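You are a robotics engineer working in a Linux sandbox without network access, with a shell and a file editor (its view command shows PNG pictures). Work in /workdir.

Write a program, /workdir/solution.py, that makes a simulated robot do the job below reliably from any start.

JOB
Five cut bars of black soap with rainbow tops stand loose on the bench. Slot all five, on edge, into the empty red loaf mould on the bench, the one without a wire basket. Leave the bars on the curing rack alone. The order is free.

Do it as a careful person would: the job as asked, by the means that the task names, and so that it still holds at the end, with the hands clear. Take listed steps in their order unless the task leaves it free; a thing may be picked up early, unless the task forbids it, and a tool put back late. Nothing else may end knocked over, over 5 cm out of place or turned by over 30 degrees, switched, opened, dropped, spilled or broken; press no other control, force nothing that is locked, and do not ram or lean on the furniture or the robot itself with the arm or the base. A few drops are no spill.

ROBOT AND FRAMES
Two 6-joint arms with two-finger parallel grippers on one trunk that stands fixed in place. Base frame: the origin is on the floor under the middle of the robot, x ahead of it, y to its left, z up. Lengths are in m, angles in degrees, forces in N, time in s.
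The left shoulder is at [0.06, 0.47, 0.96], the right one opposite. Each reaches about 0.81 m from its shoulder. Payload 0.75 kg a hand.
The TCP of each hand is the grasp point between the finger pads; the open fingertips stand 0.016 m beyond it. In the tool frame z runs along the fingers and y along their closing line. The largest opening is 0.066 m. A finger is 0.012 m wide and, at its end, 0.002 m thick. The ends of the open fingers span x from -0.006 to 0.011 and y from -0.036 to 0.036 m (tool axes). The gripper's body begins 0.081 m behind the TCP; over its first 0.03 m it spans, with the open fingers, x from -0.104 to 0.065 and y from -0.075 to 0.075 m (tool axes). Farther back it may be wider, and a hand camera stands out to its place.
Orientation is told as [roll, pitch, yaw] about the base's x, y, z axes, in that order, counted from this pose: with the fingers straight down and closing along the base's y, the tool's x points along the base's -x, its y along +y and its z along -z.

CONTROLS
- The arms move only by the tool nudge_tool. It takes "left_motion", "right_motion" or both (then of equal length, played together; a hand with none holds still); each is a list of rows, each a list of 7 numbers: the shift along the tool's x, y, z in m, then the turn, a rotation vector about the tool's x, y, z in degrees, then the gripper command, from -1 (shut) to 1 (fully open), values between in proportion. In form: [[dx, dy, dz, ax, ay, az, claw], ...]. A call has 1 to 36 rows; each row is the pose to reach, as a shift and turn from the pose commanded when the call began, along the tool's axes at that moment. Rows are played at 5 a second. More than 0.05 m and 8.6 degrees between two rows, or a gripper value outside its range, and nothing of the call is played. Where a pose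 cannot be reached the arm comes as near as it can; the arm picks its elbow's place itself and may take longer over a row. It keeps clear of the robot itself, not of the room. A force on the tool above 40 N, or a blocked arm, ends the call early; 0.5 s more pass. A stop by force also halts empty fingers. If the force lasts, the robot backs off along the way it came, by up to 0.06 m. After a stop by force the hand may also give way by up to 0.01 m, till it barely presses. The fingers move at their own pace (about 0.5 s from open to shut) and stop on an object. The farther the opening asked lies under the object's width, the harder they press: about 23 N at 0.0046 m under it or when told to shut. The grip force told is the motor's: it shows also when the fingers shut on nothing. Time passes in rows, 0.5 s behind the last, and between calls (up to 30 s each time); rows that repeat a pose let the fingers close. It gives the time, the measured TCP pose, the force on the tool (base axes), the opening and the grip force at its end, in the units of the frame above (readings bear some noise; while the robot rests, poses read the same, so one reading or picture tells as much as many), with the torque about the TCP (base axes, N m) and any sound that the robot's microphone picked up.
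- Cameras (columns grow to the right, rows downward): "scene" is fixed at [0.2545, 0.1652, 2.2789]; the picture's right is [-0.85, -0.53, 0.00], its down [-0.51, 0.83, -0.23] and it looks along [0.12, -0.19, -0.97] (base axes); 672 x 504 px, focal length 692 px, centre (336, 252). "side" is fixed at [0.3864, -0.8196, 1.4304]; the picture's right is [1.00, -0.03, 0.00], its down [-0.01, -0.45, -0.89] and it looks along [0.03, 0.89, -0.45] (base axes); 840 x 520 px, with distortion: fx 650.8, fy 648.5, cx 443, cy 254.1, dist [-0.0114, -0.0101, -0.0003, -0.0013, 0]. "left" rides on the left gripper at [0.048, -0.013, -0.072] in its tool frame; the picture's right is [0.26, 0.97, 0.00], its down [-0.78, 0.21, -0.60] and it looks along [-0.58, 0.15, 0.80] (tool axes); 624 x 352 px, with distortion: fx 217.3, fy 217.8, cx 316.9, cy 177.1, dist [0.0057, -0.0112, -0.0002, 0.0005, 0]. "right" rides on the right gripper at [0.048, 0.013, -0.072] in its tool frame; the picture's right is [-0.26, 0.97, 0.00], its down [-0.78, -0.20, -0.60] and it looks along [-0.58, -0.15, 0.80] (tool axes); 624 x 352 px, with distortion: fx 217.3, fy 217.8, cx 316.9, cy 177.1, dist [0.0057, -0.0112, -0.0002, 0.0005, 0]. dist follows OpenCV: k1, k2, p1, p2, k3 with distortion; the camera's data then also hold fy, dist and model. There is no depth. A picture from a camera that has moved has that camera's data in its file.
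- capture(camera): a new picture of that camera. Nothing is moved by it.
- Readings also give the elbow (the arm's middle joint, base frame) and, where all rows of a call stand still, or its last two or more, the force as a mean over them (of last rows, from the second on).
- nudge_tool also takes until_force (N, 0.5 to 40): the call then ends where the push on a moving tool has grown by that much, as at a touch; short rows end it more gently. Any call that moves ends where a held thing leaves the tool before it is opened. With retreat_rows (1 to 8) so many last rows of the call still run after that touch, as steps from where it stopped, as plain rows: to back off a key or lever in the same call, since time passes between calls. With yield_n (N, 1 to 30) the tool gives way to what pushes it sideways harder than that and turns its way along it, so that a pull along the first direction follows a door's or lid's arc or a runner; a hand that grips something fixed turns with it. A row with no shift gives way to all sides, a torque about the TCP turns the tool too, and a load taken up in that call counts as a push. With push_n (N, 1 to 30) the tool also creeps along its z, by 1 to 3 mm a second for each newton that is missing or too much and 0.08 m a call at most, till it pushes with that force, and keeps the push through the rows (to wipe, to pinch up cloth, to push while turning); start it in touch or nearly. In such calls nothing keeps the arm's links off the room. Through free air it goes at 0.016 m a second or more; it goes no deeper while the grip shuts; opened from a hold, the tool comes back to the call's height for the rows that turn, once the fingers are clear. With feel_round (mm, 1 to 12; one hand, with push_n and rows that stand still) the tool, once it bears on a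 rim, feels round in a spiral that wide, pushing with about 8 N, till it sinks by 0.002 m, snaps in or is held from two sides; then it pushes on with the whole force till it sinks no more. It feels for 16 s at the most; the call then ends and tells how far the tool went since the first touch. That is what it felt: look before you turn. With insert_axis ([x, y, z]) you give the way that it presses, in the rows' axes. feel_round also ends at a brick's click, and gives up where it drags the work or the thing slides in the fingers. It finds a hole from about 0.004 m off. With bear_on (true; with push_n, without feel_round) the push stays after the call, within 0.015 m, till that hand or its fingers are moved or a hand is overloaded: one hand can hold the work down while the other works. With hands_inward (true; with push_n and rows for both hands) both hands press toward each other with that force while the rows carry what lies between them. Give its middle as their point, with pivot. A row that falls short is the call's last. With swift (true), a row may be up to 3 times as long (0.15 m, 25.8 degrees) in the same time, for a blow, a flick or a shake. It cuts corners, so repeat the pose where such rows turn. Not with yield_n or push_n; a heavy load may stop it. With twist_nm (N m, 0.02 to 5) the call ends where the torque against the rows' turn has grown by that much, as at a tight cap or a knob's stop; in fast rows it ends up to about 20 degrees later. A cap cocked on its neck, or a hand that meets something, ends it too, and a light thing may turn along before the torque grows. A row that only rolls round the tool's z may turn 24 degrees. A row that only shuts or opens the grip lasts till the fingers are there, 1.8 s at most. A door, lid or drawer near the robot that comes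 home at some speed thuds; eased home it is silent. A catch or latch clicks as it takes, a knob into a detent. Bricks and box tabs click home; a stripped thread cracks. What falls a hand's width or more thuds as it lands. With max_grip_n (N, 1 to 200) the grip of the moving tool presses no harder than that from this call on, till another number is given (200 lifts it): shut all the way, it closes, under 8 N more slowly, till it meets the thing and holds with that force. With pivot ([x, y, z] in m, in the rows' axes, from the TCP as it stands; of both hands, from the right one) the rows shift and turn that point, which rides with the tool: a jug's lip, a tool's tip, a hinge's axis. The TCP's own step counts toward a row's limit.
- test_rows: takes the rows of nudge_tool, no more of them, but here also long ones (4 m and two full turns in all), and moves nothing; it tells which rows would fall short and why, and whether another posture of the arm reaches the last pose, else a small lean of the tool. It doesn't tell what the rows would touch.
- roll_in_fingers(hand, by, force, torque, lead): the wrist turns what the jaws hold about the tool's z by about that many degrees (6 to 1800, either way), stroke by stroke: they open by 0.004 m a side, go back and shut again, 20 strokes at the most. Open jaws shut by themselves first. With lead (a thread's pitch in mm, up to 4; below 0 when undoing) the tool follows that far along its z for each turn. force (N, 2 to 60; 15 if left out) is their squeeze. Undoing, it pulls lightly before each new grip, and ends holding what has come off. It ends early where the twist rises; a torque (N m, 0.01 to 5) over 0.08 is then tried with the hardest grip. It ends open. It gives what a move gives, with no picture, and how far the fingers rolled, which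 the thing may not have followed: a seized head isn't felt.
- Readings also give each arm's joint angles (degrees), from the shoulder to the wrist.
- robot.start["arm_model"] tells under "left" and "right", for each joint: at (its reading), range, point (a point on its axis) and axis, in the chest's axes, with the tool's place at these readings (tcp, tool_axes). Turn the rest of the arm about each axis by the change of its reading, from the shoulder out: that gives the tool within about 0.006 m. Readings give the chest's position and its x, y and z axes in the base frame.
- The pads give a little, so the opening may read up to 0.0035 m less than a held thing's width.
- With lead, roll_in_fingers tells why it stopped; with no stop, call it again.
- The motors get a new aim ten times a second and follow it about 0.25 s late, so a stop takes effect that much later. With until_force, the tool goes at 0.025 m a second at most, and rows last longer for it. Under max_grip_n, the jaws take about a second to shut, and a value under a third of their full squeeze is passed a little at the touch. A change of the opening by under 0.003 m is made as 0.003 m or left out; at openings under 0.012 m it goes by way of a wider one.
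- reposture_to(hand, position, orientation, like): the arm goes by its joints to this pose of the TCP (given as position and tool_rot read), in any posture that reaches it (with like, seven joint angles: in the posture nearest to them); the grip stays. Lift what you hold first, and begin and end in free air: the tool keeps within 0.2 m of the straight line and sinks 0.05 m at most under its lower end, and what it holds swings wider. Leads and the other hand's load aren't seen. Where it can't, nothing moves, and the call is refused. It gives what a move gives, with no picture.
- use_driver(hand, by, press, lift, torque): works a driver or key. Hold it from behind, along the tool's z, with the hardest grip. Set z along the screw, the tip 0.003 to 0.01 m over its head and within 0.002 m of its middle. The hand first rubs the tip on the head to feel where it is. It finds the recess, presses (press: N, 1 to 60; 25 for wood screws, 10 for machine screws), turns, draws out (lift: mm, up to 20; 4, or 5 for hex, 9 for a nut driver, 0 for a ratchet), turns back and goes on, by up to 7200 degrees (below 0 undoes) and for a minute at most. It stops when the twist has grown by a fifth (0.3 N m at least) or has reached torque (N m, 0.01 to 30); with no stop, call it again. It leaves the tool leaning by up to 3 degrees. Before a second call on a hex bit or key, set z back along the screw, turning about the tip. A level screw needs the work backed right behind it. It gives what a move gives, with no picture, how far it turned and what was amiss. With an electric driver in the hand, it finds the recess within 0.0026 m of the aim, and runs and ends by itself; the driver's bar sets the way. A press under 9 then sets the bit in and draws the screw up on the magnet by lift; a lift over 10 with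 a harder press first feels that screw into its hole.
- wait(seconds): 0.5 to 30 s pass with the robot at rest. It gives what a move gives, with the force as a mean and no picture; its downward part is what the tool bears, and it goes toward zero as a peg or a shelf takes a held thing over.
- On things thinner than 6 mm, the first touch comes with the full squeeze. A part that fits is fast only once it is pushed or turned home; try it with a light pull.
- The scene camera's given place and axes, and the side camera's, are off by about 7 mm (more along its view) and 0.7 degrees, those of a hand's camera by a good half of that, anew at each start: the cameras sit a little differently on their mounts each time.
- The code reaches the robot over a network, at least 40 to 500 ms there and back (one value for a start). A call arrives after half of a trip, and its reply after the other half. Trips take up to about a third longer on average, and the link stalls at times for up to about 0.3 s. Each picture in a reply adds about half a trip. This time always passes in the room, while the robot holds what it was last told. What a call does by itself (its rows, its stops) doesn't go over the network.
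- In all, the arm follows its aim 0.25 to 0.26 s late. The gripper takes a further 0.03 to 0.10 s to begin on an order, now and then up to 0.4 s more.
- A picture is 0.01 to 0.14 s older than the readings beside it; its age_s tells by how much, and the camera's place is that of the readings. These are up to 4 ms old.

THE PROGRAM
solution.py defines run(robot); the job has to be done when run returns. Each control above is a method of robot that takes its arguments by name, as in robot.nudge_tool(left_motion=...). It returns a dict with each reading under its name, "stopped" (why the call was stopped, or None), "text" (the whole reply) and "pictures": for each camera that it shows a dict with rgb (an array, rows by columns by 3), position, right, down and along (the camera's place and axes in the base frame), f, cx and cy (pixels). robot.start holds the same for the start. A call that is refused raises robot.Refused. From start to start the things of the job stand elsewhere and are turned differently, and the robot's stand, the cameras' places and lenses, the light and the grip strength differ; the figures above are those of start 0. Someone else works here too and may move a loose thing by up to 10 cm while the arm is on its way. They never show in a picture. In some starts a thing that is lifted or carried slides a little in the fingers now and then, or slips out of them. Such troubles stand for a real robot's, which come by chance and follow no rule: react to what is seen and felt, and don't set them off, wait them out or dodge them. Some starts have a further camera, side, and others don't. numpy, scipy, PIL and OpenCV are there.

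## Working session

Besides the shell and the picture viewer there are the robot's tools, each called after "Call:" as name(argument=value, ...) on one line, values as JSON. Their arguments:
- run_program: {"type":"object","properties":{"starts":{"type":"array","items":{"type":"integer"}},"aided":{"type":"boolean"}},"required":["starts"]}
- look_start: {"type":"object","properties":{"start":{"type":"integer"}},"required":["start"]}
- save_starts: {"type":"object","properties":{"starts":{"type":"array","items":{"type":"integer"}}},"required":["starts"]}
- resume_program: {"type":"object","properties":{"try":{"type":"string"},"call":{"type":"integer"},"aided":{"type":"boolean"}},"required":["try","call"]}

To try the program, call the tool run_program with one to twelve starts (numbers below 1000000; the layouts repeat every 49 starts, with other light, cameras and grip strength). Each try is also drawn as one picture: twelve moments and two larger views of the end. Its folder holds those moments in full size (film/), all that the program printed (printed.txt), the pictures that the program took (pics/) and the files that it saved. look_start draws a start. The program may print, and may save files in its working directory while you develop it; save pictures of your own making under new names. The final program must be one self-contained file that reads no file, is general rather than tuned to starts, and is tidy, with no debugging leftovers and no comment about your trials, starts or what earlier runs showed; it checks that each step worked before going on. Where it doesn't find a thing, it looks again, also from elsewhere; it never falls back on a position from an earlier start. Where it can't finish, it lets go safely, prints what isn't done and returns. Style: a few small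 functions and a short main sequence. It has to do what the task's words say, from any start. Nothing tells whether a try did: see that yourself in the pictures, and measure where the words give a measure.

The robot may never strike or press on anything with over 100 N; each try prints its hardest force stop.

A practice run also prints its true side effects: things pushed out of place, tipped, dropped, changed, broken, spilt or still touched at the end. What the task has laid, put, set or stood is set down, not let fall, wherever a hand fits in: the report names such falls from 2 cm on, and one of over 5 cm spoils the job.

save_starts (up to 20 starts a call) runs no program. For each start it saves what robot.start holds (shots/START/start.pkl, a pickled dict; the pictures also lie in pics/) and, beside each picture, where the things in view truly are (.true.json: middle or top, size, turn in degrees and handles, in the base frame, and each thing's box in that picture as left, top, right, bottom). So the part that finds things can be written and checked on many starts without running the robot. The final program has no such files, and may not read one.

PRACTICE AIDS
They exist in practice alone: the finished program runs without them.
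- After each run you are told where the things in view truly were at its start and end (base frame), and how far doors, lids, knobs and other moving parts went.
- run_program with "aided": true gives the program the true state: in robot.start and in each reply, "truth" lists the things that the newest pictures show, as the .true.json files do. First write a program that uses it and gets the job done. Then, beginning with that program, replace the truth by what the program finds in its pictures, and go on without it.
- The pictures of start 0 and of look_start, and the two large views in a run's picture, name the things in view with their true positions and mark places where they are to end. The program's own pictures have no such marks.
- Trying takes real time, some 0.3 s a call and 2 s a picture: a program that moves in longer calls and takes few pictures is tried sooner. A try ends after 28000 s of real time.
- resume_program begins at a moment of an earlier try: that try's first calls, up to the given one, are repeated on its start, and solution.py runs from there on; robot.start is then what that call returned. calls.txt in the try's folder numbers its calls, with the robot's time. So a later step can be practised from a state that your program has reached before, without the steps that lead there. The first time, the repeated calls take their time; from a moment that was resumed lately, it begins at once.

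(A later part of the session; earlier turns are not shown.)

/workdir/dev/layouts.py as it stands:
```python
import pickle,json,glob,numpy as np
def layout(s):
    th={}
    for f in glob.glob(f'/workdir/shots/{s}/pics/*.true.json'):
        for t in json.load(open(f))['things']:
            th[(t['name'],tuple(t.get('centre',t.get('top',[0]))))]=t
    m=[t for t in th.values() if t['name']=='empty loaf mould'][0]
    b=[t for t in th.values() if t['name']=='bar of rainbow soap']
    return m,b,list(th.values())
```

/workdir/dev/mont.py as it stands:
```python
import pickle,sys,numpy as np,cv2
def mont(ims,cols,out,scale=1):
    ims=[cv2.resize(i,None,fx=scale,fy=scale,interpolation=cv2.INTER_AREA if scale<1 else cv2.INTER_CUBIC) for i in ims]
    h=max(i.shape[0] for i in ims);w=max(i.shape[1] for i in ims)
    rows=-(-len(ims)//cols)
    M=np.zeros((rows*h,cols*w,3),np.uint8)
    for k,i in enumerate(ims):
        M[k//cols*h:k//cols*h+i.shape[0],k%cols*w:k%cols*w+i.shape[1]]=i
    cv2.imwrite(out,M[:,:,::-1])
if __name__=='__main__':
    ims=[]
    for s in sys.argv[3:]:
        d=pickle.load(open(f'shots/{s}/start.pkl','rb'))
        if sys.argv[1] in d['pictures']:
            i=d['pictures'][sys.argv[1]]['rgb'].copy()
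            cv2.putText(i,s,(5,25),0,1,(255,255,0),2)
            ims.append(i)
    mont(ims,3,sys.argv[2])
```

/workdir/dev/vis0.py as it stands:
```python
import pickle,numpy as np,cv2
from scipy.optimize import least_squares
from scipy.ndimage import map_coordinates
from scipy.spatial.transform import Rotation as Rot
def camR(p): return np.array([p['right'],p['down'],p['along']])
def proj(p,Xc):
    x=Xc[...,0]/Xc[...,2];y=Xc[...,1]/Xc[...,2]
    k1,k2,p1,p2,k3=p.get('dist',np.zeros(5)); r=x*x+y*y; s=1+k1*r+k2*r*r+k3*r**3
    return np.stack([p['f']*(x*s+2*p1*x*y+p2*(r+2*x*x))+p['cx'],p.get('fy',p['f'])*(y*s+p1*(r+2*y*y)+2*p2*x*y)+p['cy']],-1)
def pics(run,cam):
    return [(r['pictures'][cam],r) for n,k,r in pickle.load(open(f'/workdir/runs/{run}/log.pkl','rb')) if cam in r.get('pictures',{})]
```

View /tmp/z.png

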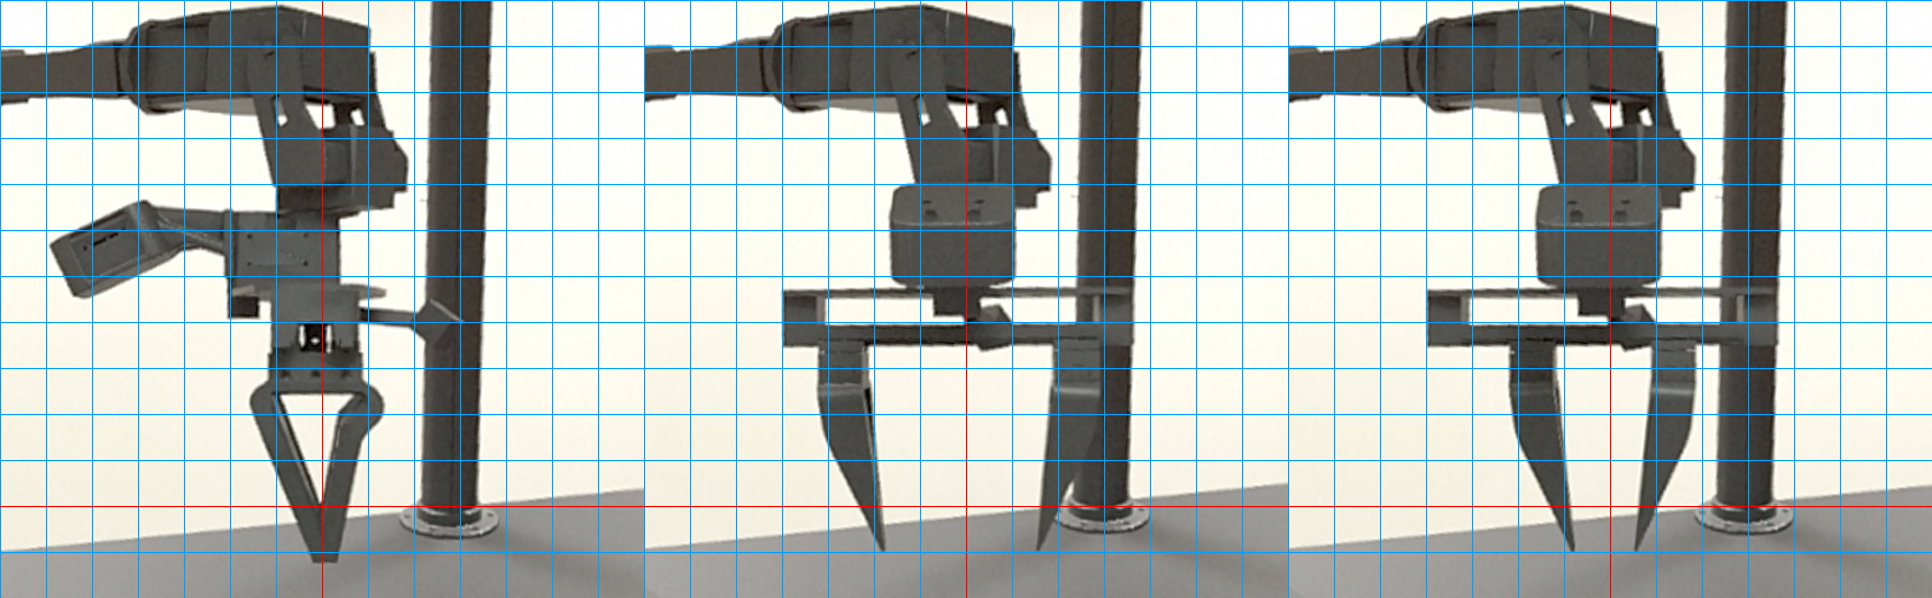

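View /tmp/z2.png

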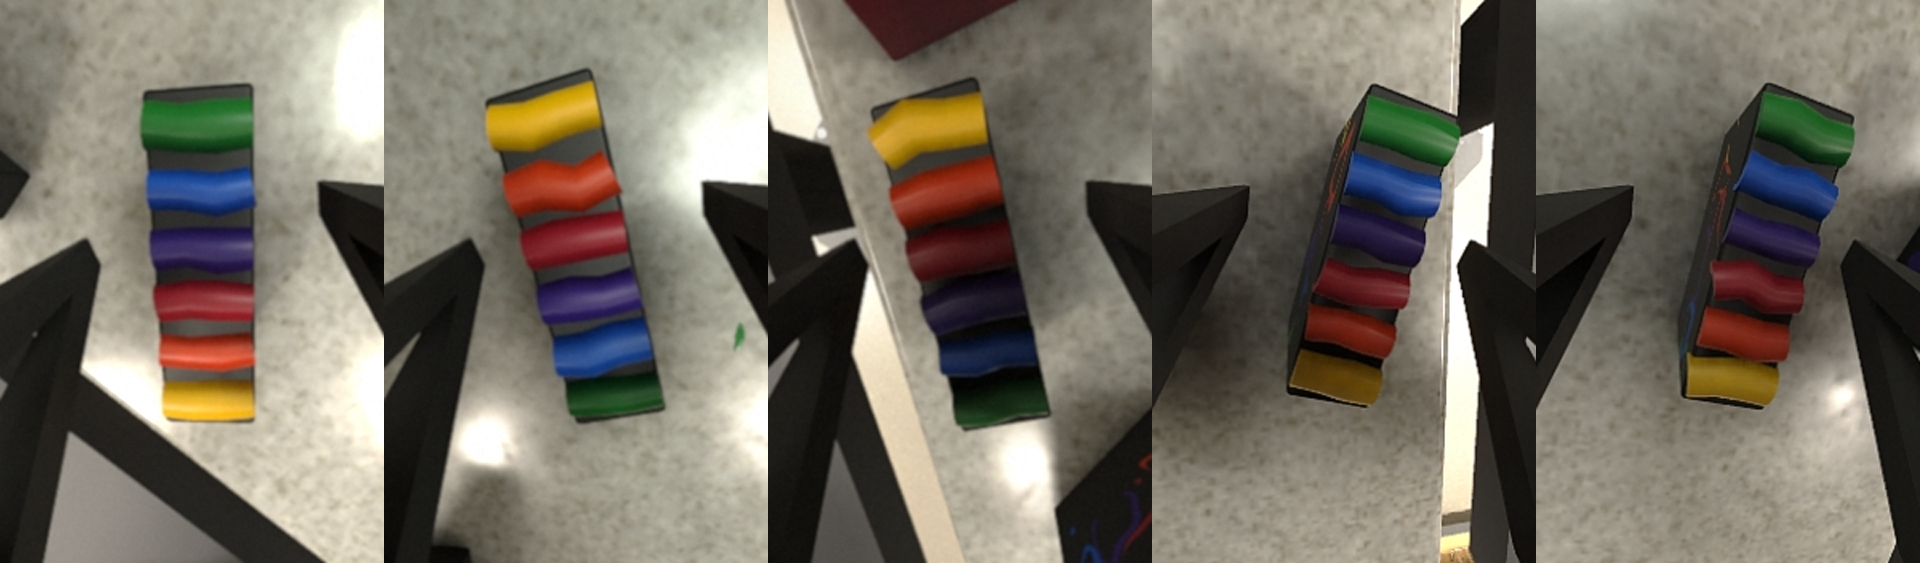

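```bash
cd /workdir/dev; cat > col.py <<'E'
from vis0 import *
import json
from layouts import layout
H=[[] for _ in range(7)]; miss=0; crops=[]
for s in range(60):
    d=pickle.load(open(f'../shots/{s}/start.pkl','rb')); p=d['pictures']['scene']
    T=json.load(open(f'../shots/{s}/pics/000_scene.true.json'))['things']
    rgb=p['rgb'].astype(np.float32)/255
    hsv=cv2.cvtColor(rgb,cv2.COLOR_RGB2HSV)
    grey=rgb[(hsv[...,1]<0.3)&(hsv[...,2]>0.3)&(hsv[...,2]<0.95)]; w=np.median(grey,0)
    hsv=cv2.cvtColor(rgb/w*0.6,cv2.COLOR_RGB2HSV)
    m,B,_=layout(s); offs=[]
    for t in B+[m]:
        u=proj(p,(np.array(t['centre'])-p['position'])@camR(p).T)
        if not(25<u[0]<672-25 and 25<u[1]<504-25): print('edge',s,t['name'],t['centre'],u.round())
    for t in T:
        if t['name']!='bar of rainbow soap' or 'box' not in t: continue
        c=np.array(t['centre']);y=np.radians(t['yaw']);a=np.array([np.cos(y),np.sin(y),0]);n=np.array([-a[1],a[0],0])
        C=np.array([c+a*i*0.044+n*j*0.013+[0,0,k*0.0365] for i in(-1,1) for j in(-1,1) for k in(-1,1)])
        U=proj(p,(C-p['position'])@camR(p).T); off=(np.array(t['box'][:2])+t['box'][2:])/2-(U.min(0)+U.max(0))/2; offs.append(off)
        X=np.array([c+a*(k-2.5)*0.0142+[0,0,0.034] for k in range(6)]); U=proj(p,(X-p['position'])@camR(p).T)+off
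        for k in range(6):
            u=np.clip(U[k].astype(int),0,[671,503]); H[k].append(hsv[u[1],u[0]])
        u=U.mean(0).astype(int)
        if 35<u[0]<637 and 35<u[1]<469 and len(crops)<s+1: crops.append(p['rgb'][u[1]-35:u[1]+35,u[0]-35:u[0]+35])
    if s<20: print(s,w.round(2),np.round(np.median(offs,0),1),len(offs))
for k in range(6):
    h=np.array(H[k]); h=h[h[:,1]>0.35]; h[:,0]=(h[:,0]+60)%360-60 if k<3 else h[:,0]
    print(k,len(h),np.percentile(h,[5,25,50,75,95],axis=0).T.round(2).tolist())
from mont import mont
mont(crops,10,'/tmp/z.png',2.6)
E
python3 col.py
```

```text
0 [0.51 0.51 0.51] [-0.6 -6.6] 5
1 [0.56 0.53 0.49] [-1.7  0.7] 5
2 [0.49 0.45 0.42] [  5.9 -11.2] 5
3 [0.51 0.55 0.55] [-5.1  1. ] 5
4 [0.55 0.55 0.53] [-10.2   9.9] 5
5 [0.57 0.55 0.51] [-6.6 -2.3] 5
6 [0.6  0.58 0.55] [11.6  0.2] 5
7 [0.37 0.39 0.41] [4.9 1.6] 5
8 [0.56 0.55 0.53] [2.5 8.1] 5
9 [0.58 0.57 0.55] [5.1 4.6] 5
10 [0.47 0.46 0.44] [-2.3 -4.7] 5
11 [0.49 0.49 0.49] [-4.2 -1.7] 5
12 [0.5  0.49 0.49] [4.9 3.1] 5
13 [0.58 0.56 0.53] [1.9 0.8] 5
14 [0.48 0.48 0.51] [9.1 0.8] 5
15 [0.55 0.55 0.55] [-7.3  0.2] 5
16 [0.53 0.5  0.47] [-2.  -5.8] 5
17 [0.49 0.49 0.5 ] [ 4.7 -4.1] 5
18 [0.56 0.53 0.49] [ 2.1 -6. ] 5
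19 [0.58 0.56 0.52] [ 2.3 -3.7] 5
0 278 [[42.28, 43.66, 44.35, 45.12, 46.11], [0.58, 0.68, 0.74, 0.78, 0.84], [0.51, 0.61, 0.74, 0.87, 1.0]]
1 292 [[4.39, 6.35, 7.2, 8.17, 9.7], [0.47, 0.6, 0.68, 0.72, 0.8], [0.39, 0.51, 0.63, 0.73, 0.89]]
2 287 [[-10.69, -8.52, -7.16, -5.82, -0.33], [0.41, 0.52, 0.58, 0.64, 0.72], [0.28, 0.38, 0.49, 0.57, 0.73]]
3 276 [[243.37, 247.16, 248.91, 250.63, 253.58], [0.38, 0.44, 0.5, 0.54, 0.68], [0.21, 0.31, 0.4, 0.48, 0.59]]
4 290 [[220.73, 221.95, 223.05, 224.31, 226.16], [0.53, 0.62, 0.68, 0.73, 0.8], [0.36, 0.49, 0.61, 0.71, 0.88]]
5 266 [[127.15, 130.65, 132.44, 134.28, 138.3], [0.39, 0.45, 0.5, 0.56, 0.64], [0.23, 0.33, 0.42, 0.48, 0.58]]
```

View /tmp/z.png

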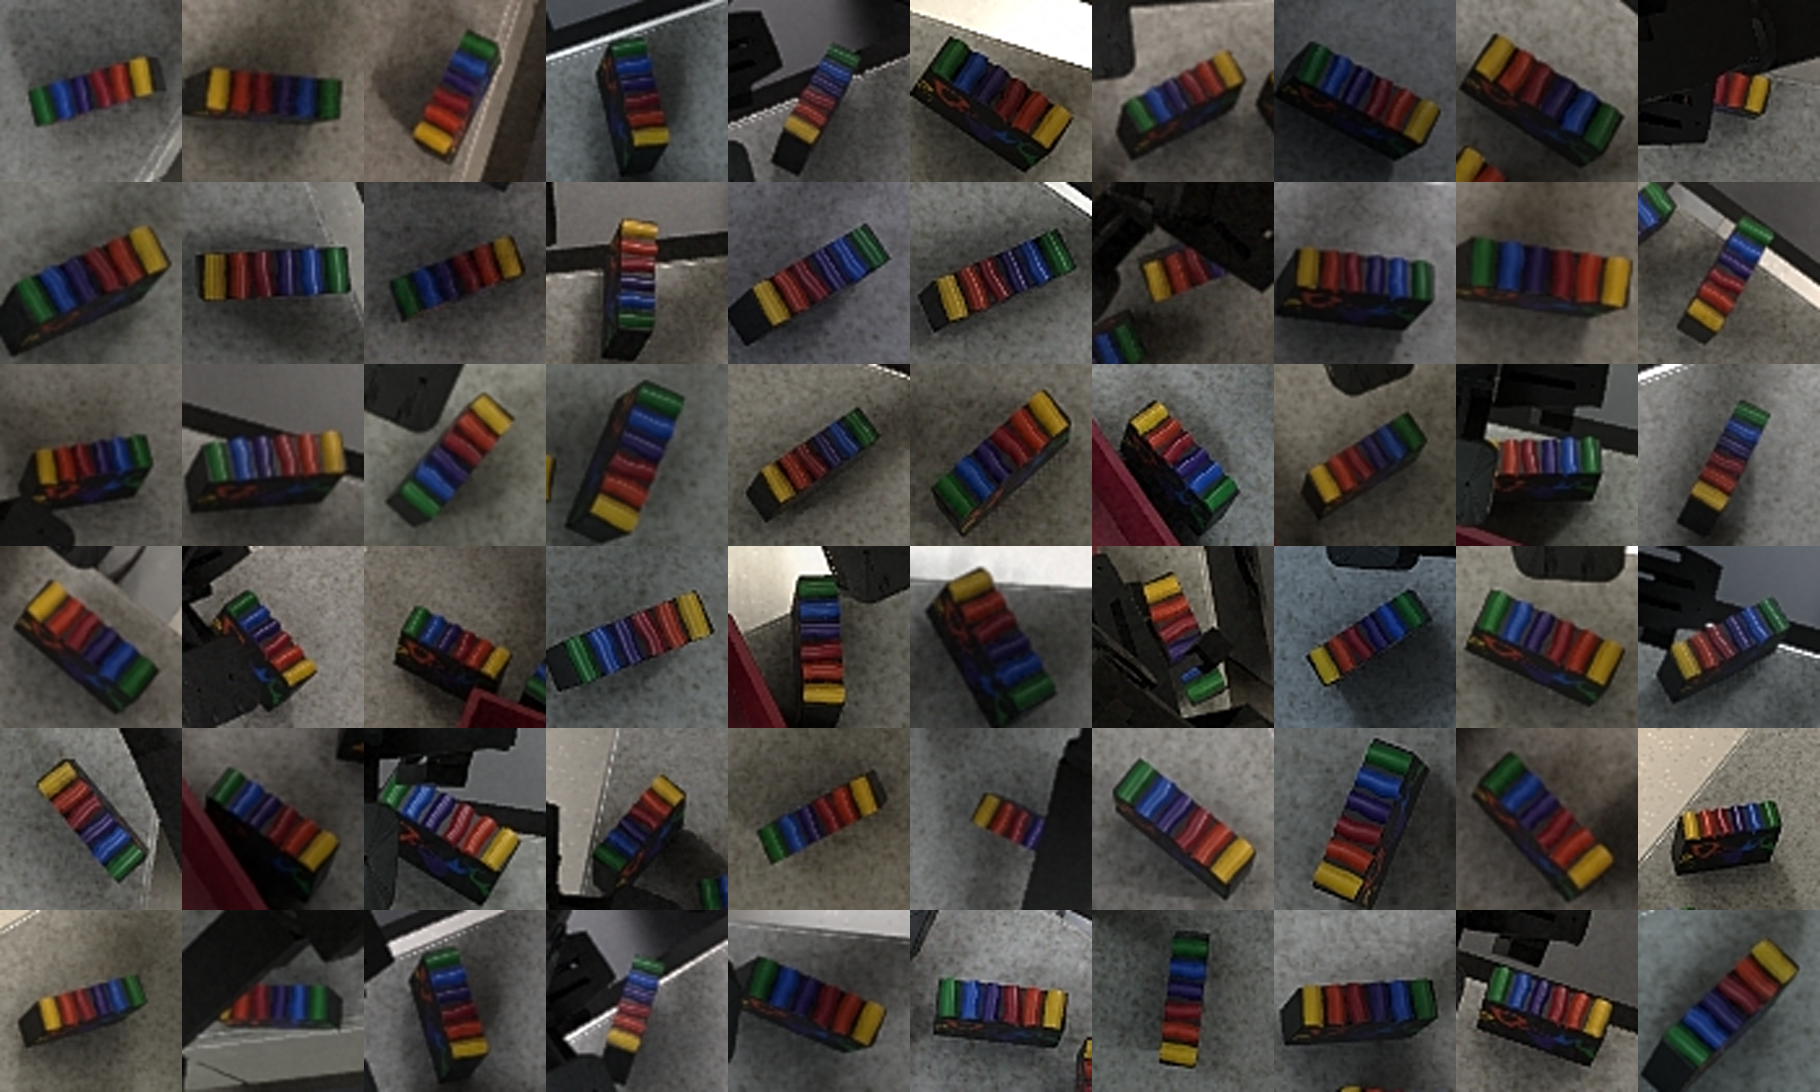

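```bash
cd /workdir; ls; ls dev runs; cat dev/lib0.py; cat dev/vis0.py; cat dev/e4.py
```

```text
dev
pics
runs
shots
solution.py
start0
dev:
col.py
dims.py
e1.py
e2.py
e3.py
e4.py
lay.py
layouts.py
lib0.py
mont.py
reach.py
vis0.py

runs:
004_start22
005_start22
006_start18
007_start5
import pickle, time
import numpy as np, cv2
from scipy.spatial.transform import Rotation as Rot
R0=np.diag([-1.,1,-1])
def rv(v): return Rot.from_rotvec(np.asarray(v,float),degrees=True).as_matrix()
def rpy(r): return Rot.from_euler('xyz',r,degrees=True).as_matrix()@R0
def torpy(R): return Rot.from_matrix(R@R0).as_euler('xyz',degrees=True)
class Rig:
    def __init__(s,robot):
        s.r=robot; s.last=dict(robot.start); s.log=[('start',None,robot.start)]; s.claw={'left':1,'right':1}
        s.cmd={h:s.pose(h) for h in ('left','right')}
    def call(s,name,**k):
        t=time.time()
        r=getattr(s.r,name)(**k); s.last.update(r); s.log.append((name,k,r)); return r
    def pose(s,h): return np.array(s.last[h+'_position']),rpy(s.last[h+'_tool_rot'])
    def move(s,h,p,R,claw=None,step=0.03,astep=7,hold=1,rel='cmd',**k):
        if claw is not None: s.claw[h]=claw
        p0,Ra=s.cmd[h] if rel=='cmd' else s.pose(h)
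        d=Ra.T@(np.array(p)-p0); w=Rot.from_matrix(Ra.T@R).as_rotvec(degrees=True)
        n=int(max(1,np.ceil(np.linalg.norm(d)/step),np.ceil(np.linalg.norm(w)/astep)))
        rows=[[*(d*(i+1)/n),*(w*(i+1)/n),s.claw[h]] for i in range(n)]
        rows+= [rows[-1]]*hold
        rows=[[float(x) for x in r] for r in rows]
        r=s.call('nudge_tool',**{h+'_motion':rows},**k)
        pc,Rc=s.cmd[h]; s.cmd[h]=(pc+Rc@d,Rc@rv(w))
        print('%5.1f'%r['clock'],h,'cmd',np.round(s.cmd[h][0],4),np.round(torpy(s.cmd[h][1]),1),'got',r[h+'_position'],r[h+'_tool_rot'],'F',r[h+'_contact_force'],'M',r[h+'_moment'],'gap',r[h+'_finger_gap'],r[h+'_finger_force'],r['stopped'],list(r['pictures']))
        return r
    def save(s,n='log.pkl'): pickle.dump(s.log,open(n,'wb'))
SH={'left':np.array([.06,.47,.96]),'right':np.array([.06,-.47,.96])}
L1,L2,L3=0.3059,0.300,0.1997
Z=np.array([0,0,1.])
def unit(v): return np.asarray(v,float)/np.linalg.norm(v)
def ik(h,p,R):
    w=np.asarray(p)-L3*R[:,2]-SH[h]; d=np.linalg.norm(w)
    if d>L1+L2-1e-4: raise ValueError('reach %.3f'%d)
    psi=np.arctan2(w[1],w[0]); a=np.arctan2(np.hypot(w[0],w[1]),w[2])
    up=a-np.arccos((L1**2+d*d-L2**2)/(2*L1*d)); fo=a+np.arccos((L2**2+d*d-L1**2)/(2*L2*d))
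    F=Rot.from_euler('ZY',[psi,fo]).as_matrix()
    e=Rot.from_matrix(F.T@R).as_euler('ZYZ')
    return np.degrees([psi,up,fo-up,*e])
def fk(h,q):
    A=Rot.from_euler('ZY',[q[0],q[1]],degrees=True).as_matrix(); F=Rot.from_euler('ZY',[q[0],q[1]+q[2]],degrees=True).as_matrix()
    R=F@Rot.from_euler('ZYZ',q[3:],degrees=True).as_matrix()
    return SH[h]+L1*A[:,2]+L2*F[:,2]+L3*R[:,2],R
def tool(u,th,camup=True):
    "u: horizontal direction toward which the wrist leans"
    t=np.radians(th); z=-(np.cos(t)*Z+np.sin(t)*u); x=(-u*np.cos(t)+Z*np.sin(t))*(1 if camup else -1)
    return np.column_stack([x,np.cross(z,x),z])
def things(r,name): return [t for t in r['truth'] if t['name']==name]
class Rig2(Rig):
    def play(s,h,poses,claw=None,hold=1,quiet=False,**k):
        if claw is not None: s.claw[h]=claw
        poses=list(poses)+[poses[-1]]*hold
        while poses:
            part,poses=poses[:22],poses[22:]
            p0,Ra=s.cmd[h]
            rows=[[float(x) for x in (*(Ra.T@(p-p0)),*Rot.from_matrix(Ra.T@R).as_rotvec(degrees=True),s.claw[h])] for p,R in part]
            r=s.call('nudge_tool',**{h+'_motion':rows},**k)
            s.cmd[h]=part[-1]
            if r['stopped']: s.cmd[h]=s.pose(h); break
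        dq=ik(h,*s.pose(h))-ik(h,*s.cmd[h])
        if not quiet: print('%5.1f'%r['clock'],h[0],'p',r[h+'_position'],'err',np.round((s.pose(h)[0]-s.cmd[h][0])*1e3,1),'dq',np.round(dq,1),'F',r[h+'_contact_force'],'gap',r[h+'_finger_gap'],r[h+'_finger_force'],r['stopped'] or '',[l for l in r['text'].split('\n') if not l.startswith(('left','right','chest','clock'))] or '')
        return r
    def jmove(s,h,p,R,**k):
        q0=ik(h,*s.cmd[h]); q1=ik(h,p,R)
        n=2
        while True:
            P=[fk(h,q0+(q1-q0)*i/n) for i in range(n+1)]
            if all(np.linalg.norm(a[0]-b[0])<0.035 and np.degrees(Rot.from_matrix(a[1].T@b[1]).magnitude())<7.8 for a,b in zip(P,P[1:])): break
            n+=1
        return s.play(h,P[1:],**k)
    def lmove(s,h,p,R=None,step=0.02,astep=5,**k):
        p0,Ra=s.cmd[h]; R=Ra if R is None else R; p=np.asarray(p,float)
        w=Rot.from_matrix(Ra.T@R).as_rotvec(degrees=True)
        n=int(max(1,np.ceil(np.linalg.norm(p-p0)/step),np.ceil(np.linalg.norm(w)/astep)))
        return s.play(h,[(p0+(p-p0)*i/n,Ra@rv(w*i/n)) for i in range(1,n+1)],**k)
    def snap(s,cam):
        r=s.call('capture',camera=cam); r['state']=dict((k,v) for k,v in s.last.items() if k.startswith(('left','right'))); return r
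import pickle,numpy as np,cv2
from scipy.optimize import least_squares
from scipy.ndimage import map_coordinates
from scipy.spatial.transform import Rotation as Rot
def camR(p): return np.array([p['right'],p['down'],p['along']])
def proj(p,Xc):
    x=Xc[...,0]/Xc[...,2];y=Xc[...,1]/Xc[...,2]
    k1,k2,p1,p2,k3=p.get('dist',np.zeros(5)); r=x*x+y*y; s=1+k1*r+k2*r*r+k3*r**3
    return np.stack([p['f']*(x*s+2*p1*x*y+p2*(r+2*x*x))+p['cx'],p.get('fy',p['f'])*(y*s+p1*(r+2*y*y)+2*p2*x*y)+p['cy']],-1)
def pics(run,cam):
    return [(r['pictures'][cam],r) for n,k,r in pickle.load(open(f'/workdir/runs/{run}/log.pkl','rb')) if cam in r.get('pictures',{})]
def run(robot):
    g=Rig2(robot)
    try:
        cam=robot.start['pictures']['side']['position']; print(cam)
        g.jmove('left',[0.15,0.7,1.15],rpy([0,0,0]))
        h='right'
        P=np.array([0.40,-0.30,1.10]); v=unit(cam-(P+[0,0,0.06]))
        z=-unit(Z-v*(v@Z))
        for R in (np.column_stack([np.cross(v,z),v,z]),np.column_stack([-v,np.cross(z,-v),z])):
            if abs(ik(h,P,R)[5])>170: R=R@rv([0,0,180])
            g.jmove(h,P,R,claw=1); g.snap('side')
        g.jmove(h,P,R,claw=-0.2,hold=4); g.snap('side'); g.snap(h)
        g.jmove(h,P,R,claw=1,hold=4)
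        for b in sorted(things(robot.start,'bar of rainbow soap'),key=lambda t:t['centre'][1]):
            p=np.array(b['centre']); y=np.radians(b['yaw'])
            if p[1]>0 and h=='right':
                g.jmove(h,[0.25,-0.45,1.15],rpy([0,0,0])); h='left'
            v=np.array([np.cos(y),np.sin(y),0]); v*=np.sign(v@(SH[h]-p))
            R=tool(v,22)
            if abs(ik(h,p,R)[5])>170: R=rv([0,0,12*np.sign(ik(h,p,R)[5])])@R
            g.jmove(h,np.r_[p[:2],1.06]+0.03*v,R); g.snap(h)
            g.lmove(h,[p[0],p[1],0.96]); g.snap(h)
            g.lmove(h,np.r_[p[:2],1.1]+0.05*v)
    finally: g.save()
```

```bash
cd /workdir; cat dev/dims.py; cat dev/layouts.py; cat dev/reach.py
```

```text
from vis0 import *
P=pics('005_start22','right')[1:6]
c=np.array([0.329,-0.012,0.995])
def edges(d):
    wi,li,wf,lf=d; E=[]
    for (l,w,z) in ((0.154,0.052,0),(li/2,wi/2,0),(lf/2,wf/2,-0.089)):
        C=np.array([[l,w,z],[-l,w,z],[-l,-w,z],[l,-w,z]])
        for i in range(4): E.append((C[i],C[(i+1)%4]))
    return E
T=np.linspace(0.04,0.96,40)
def pts(d): return np.array([[a+(b-a)*t for t in T] for a,b in edges(d)])
out=[]
for p,r in P:
    img=cv2.GaussianBlur((p['rgb']/255.)**0.6,(0,0),0.6)
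    red=(p['rgb'][...,0].astype(float)>1.35*p['rgb'][...,1]+3)
    def uv(x):
        X=pts(x[6:])@Rot.from_rotvec(x[3:6]).as_matrix().T+c+x[:3]
        return proj(p,(X-p['position'])@camR(p).T)-0.5
    x=np.r_[np.zeros(6),0.091,0.296,0.089,0.296]
    for it,(R,use) in enumerate([(22,4),(10,4),(4,4),(3,12),(2,12),(2,12)]):
        U=uv(x); t=np.gradient(U,axis=1); t/=np.linalg.norm(t,axis=-1,keepdims=True); n=np.stack([-t[...,1],t[...,0]],-1)
        s=np.arange(-R-1,R+1.01,0.25); Q=U[:,:,None]+n[:,:,None]*s[:,None]
        if use==4:
            pr=map_coordinates(cv2.GaussianBlur(red.astype(float),(0,0),1),[Q[...,1],Q[...,0]],order=1,mode='nearest')
            g=np.abs(np.gradient(pr,axis=-1)); thr=0.04
        else:
            pr=np.stack([map_coordinates(img[...,k],[Q[...,1],Q[...,0]],order=3,mode='nearest') for k in range(3)],-1)
            g=np.linalg.norm(np.gradient(pr,axis=-2),axis=-1); thr=0.006
        k=g.argmax(-1); ok=(g.max(-1)>thr)&(k>3)&(k<len(s)-4)&(U[...,0]>3)&(U[...,0]<620)&(U[...,1]>3)&(U[...,1]<348); ok[use:]=False
        M=U+n*s[k][...,None]
        def res(y):
            return np.r_[((uv(y)-M)*n).sum(-1)[ok],(y[6:]-x[6:])*(1e5 if use==4 else 1)]
        x=least_squares(res,x,loss='cauchy',f_scale=R/6,x_scale=0.01).x
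    e=res(x)[:-4]
    print(np.round(x[:3]*1e3,1),np.round(np.degrees(x[3:6]),2),np.round(x[6:]*1e3,2),np.median(abs(e)),ok.sum(1))
    v=cv2.resize((img*255).astype(np.uint8),None,fx=2,fy=2,interpolation=cv2.INTER_CUBIC)
    for q in uv(x).reshape(-1,2): cv2.circle(v,tuple(int(a) for a in (q+0.5)*2),1,(0,255,0),-1)
    out.append(v)
from mont import mont
mont(out[:4],2,'/tmp/z.png',0.8)
import pickle,json,glob,numpy as np
def layout(s):
    th={}
    for f in glob.glob(f'/workdir/shots/{s}/pics/*.true.json'):
        for t in json.load(open(f))['things']:
            th[(t['name'],tuple(t.get('centre',t.get('top',[0]))))]=t
    m=[t for t in th.values() if t['name']=='empty loaf mould'][0]
    b=[t for t in th.values() if t['name']=='bar of rainbow soap']
    return m,b,list(th.values())
from layouts import *
SH={'L':np.array([.06,.47,.96]),'R':np.array([.06,-.47,.96])}
def need(S,p,u,lim,phi=0):
    # least in-plane tilt
    u=u*np.sign(u@(S-p)); n=np.cross(u,[0,0,1]); n*=np.sign(n@(S-p))
    for th in range(0,90):
        t=np.radians(th);f=np.radians(phi)
        up=np.array([0,0,1])*np.cos(f)+n*np.sin(f)
        w=p+0.2*(np.sin(t)*u+np.cos(t)*up)
        if np.linalg.norm(w-S)<=lim: return th
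    return 99
for s in range(49):
    m,b,_=layout(s)
    c=np.array(m['centre']);y=np.radians(m['yaw']);a=np.array([np.cos(y),np.sin(y),0]);a*=np.sign(a[0]);u=np.cross([0,0,1],a)
    out=[]
    for h in 'LR':
        out.append(h+' '+' '.join('%2d/%2d'%(need(SH[h],np.r_[(c+a*o)[:2],1.06],u,0.585,10),need(SH[h],np.r_[(c+a*o)[:2],0.965],u,0.585,3)) for o in (-.108,-.064,-.02,.024,.068)))
    bs=[]
    for t in b:
        p=np.array(t['centre']);y=np.radians(t['yaw']);h='L' if (p-c)[1]>0 else 'R'
        bs.append(h+'%d'%need(SH[h],np.r_[p[:2],0.99],np.array([np.cos(y),np.sin(y),0]),0.585,3))
    print('%2d'%s,c[:2],'%4d'%m['yaw'],' | '.join(out),' '.join(sorted(bs)))
```

View /workdir/start0/pics/000_scene.png

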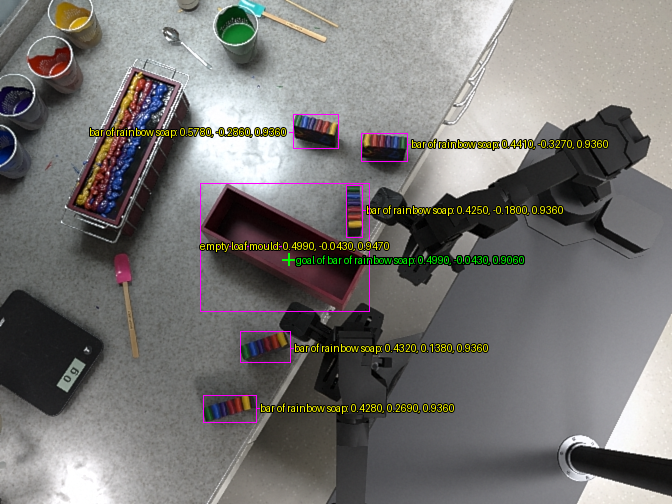

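```bash
cd /workdir; for r in 005_start22 006_start18 007_start5; do echo $r; ls runs/$r/pics | grep png | tr '\n' ' '; echo; done; cat dev/e3.py; cat dev/mont.py
```

```text
005_start22
000_left.png 000_right.png 000_scene.png 000_side.png 005_right.png 006_side.png 008_right.png 010_side.png 012_right.png 013_side.png 016_right.png 017_side.png 019_right.png 020_side.png 024_right.png 027_right.png 029_right.png 030_side.png 033_right.png 034_side.png 037_right.png 038_side.png 040_right.png 041_side.png 045_right.png 048_right.png 049_side.png 051_right.png 
006_start18
000_left.png 000_right.png 000_scene.png 000_side.png 
007_start5
000_left.png 000_right.png 000_scene.png 000_side.png 006_side.png 008_side.png 011_side.png 012_right.png 016_right.png 018_right.png 022_right.png 025_right.png 029_right.png 031_right.png 037_left.png 039_left.png 043_left.png 045_left.png 
def run(robot):
    g=Rig2(robot)
    try:
        m=things(robot.start,'empty loaf mould')[0]; c=np.array(m['centre'])
        g.jmove('left',[0.25,0.45,1.15],rpy([0,0,0]))
        h='right'; u=np.array([0,-1.,0])
        g.jmove(h,[0.3,-0.2,1.12],tool(u,0))
        g.jmove(h,[c[0],c[1],1.07],tool(u,28))
        q0=ik(h,*g.cmd[h]); print(q0)
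        for j in range(6):
            print('joint',j)
            a={0:0.4,1:0.6,2:0.6}.get(j,0.5)
            for k in (1,2,3,4,3,2,1,0,-1,-2,-3,-4,-3,-2,-1,0):
                q=q0.copy(); q[j]+=a*k
                r=g.play(h,[fk(h,q)],quiet=True,hold=1)
                print('%5.1f'%(a*k),np.round(ik(h,*g.pose(h))-q0,2),np.round(r[h+'_joint angles'],1),r[h+'_contact_force'])
        for i in range(3):
            r=g.call('wait',seconds=5); print(np.round(ik(h,*g.pose(h))-q0,2))
    finally: g.save()
import pickle,sys,numpy as np,cv2
def mont(ims,cols,out,scale=1):
    ims=[cv2.resize(i,None,fx=scale,fy=scale,interpolation=cv2.INTER_AREA if scale<1 else cv2.INTER_CUBIC) for i in ims]
    h=max(i.shape[0] for i in ims);w=max(i.shape[1] for i in ims)
    rows=-(-len(ims)//cols)
    M=np.zeros((rows*h,cols*w,3),np.uint8)
    for k,i in enumerate(ims):
        M[k//cols*h:k//cols*h+i.shape[0],k%cols*w:k%cols*w+i.shape[1]]=i
    cv2.imwrite(out,M[:,:,::-1])
if __name__=='__main__':
    ims=[]
    for s in sys.argv[3:]:
        d=pickle.load(open(f'shots/{s}/start.pkl','rb'))
        if sys.argv[1] in d['pictures']:
            i=d['pictures'][sys.argv[1]]['rgb'].copy()
            cv2.putText(i,s,(5,25),0,1,(255,255,0),2)
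            ims.append(i)
    mont(ims,3,sys.argv[2])
```

```bash
cd /workdir; cat > /tmp/m.py <<'E'
import sys; sys.path.insert(0,'/workdir/dev')
from mont import mont
import cv2
d='/workdir/runs/005_start22/pics/'
ims=[cv2.imread(d+n+'_right.png')[:,:,::-1] for n in ('024','027','029','033','037','040')]
mont(ims,2,'/tmp/z.png',1.3)
E
python3 /tmp/m.py; cat dev/e2.py
```

```text
def run(robot):
    g=Rig2(robot)
    try:
        m=things(robot.start,'empty loaf mould')[0]; c=np.array(m['centre'])
        g.jmove('left',[0.25,0.45,1.15],rpy([0,0,0]))
        h='right'; u=np.array([0,-1.,0])
        g.jmove(h,[0.3,-0.2,1.12],tool(u,0))
        for th,dy,z in ((30,-0.0,1.13),(30,-0.04,1.16),(30,0.0,1.06),(15,-0.02,1.08),(45,0,1.1)):
            g.jmove(h,[c[0],c[1]+dy,z],tool(u,th)); g.snap(h); g.snap('side')
        b=min(things(robot.start,'bar of rainbow soap'),key=lambda t:t['centre'][1]); p=np.array(b['centre']); y=np.radians(b['yaw'])
        v=np.array([np.cos(y),np.sin(y),0]); v*=np.sign(v@(SH[h]-p))
        R=tool(v,25); print(ik(h,p,R))
        g.jmove(h,[p[0],p[1],1.12],R); g.snap(h)
        g.lmove(h,[p[0],p[1],1.05]); g.snap(h)
        g.lmove(h,[p[0],p[1],1.0]); g.snap(h); g.snap('side')
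        g.lmove(h,[p[0],p[1],0.958]); g.snap(h); g.snap('side')
        g.lmove(h,[p[0],p[1],0.958],claw=-1,hold=4); g.snap(h); g.snap('side')
        g.lmove(h,[p[0],p[1],1.1]); r=g.snap(h); g.snap('side'); print(things(r,'bar of rainbow soap'))
        g.jmove(h,[c[0],c[1],1.1],tool(u,25)); g.snap(h)
        g.lmove(h,[c[0],c[1],1.07]); r=g.snap(h); g.snap('side'); print(things(r,'bar of rainbow soap'))
        g.lmove(h,[c[0],c[1],1.07],tool(u,15)); r=g.snap(h); print(things(r,'bar of rainbow soap'))
    finally: g.save()
```

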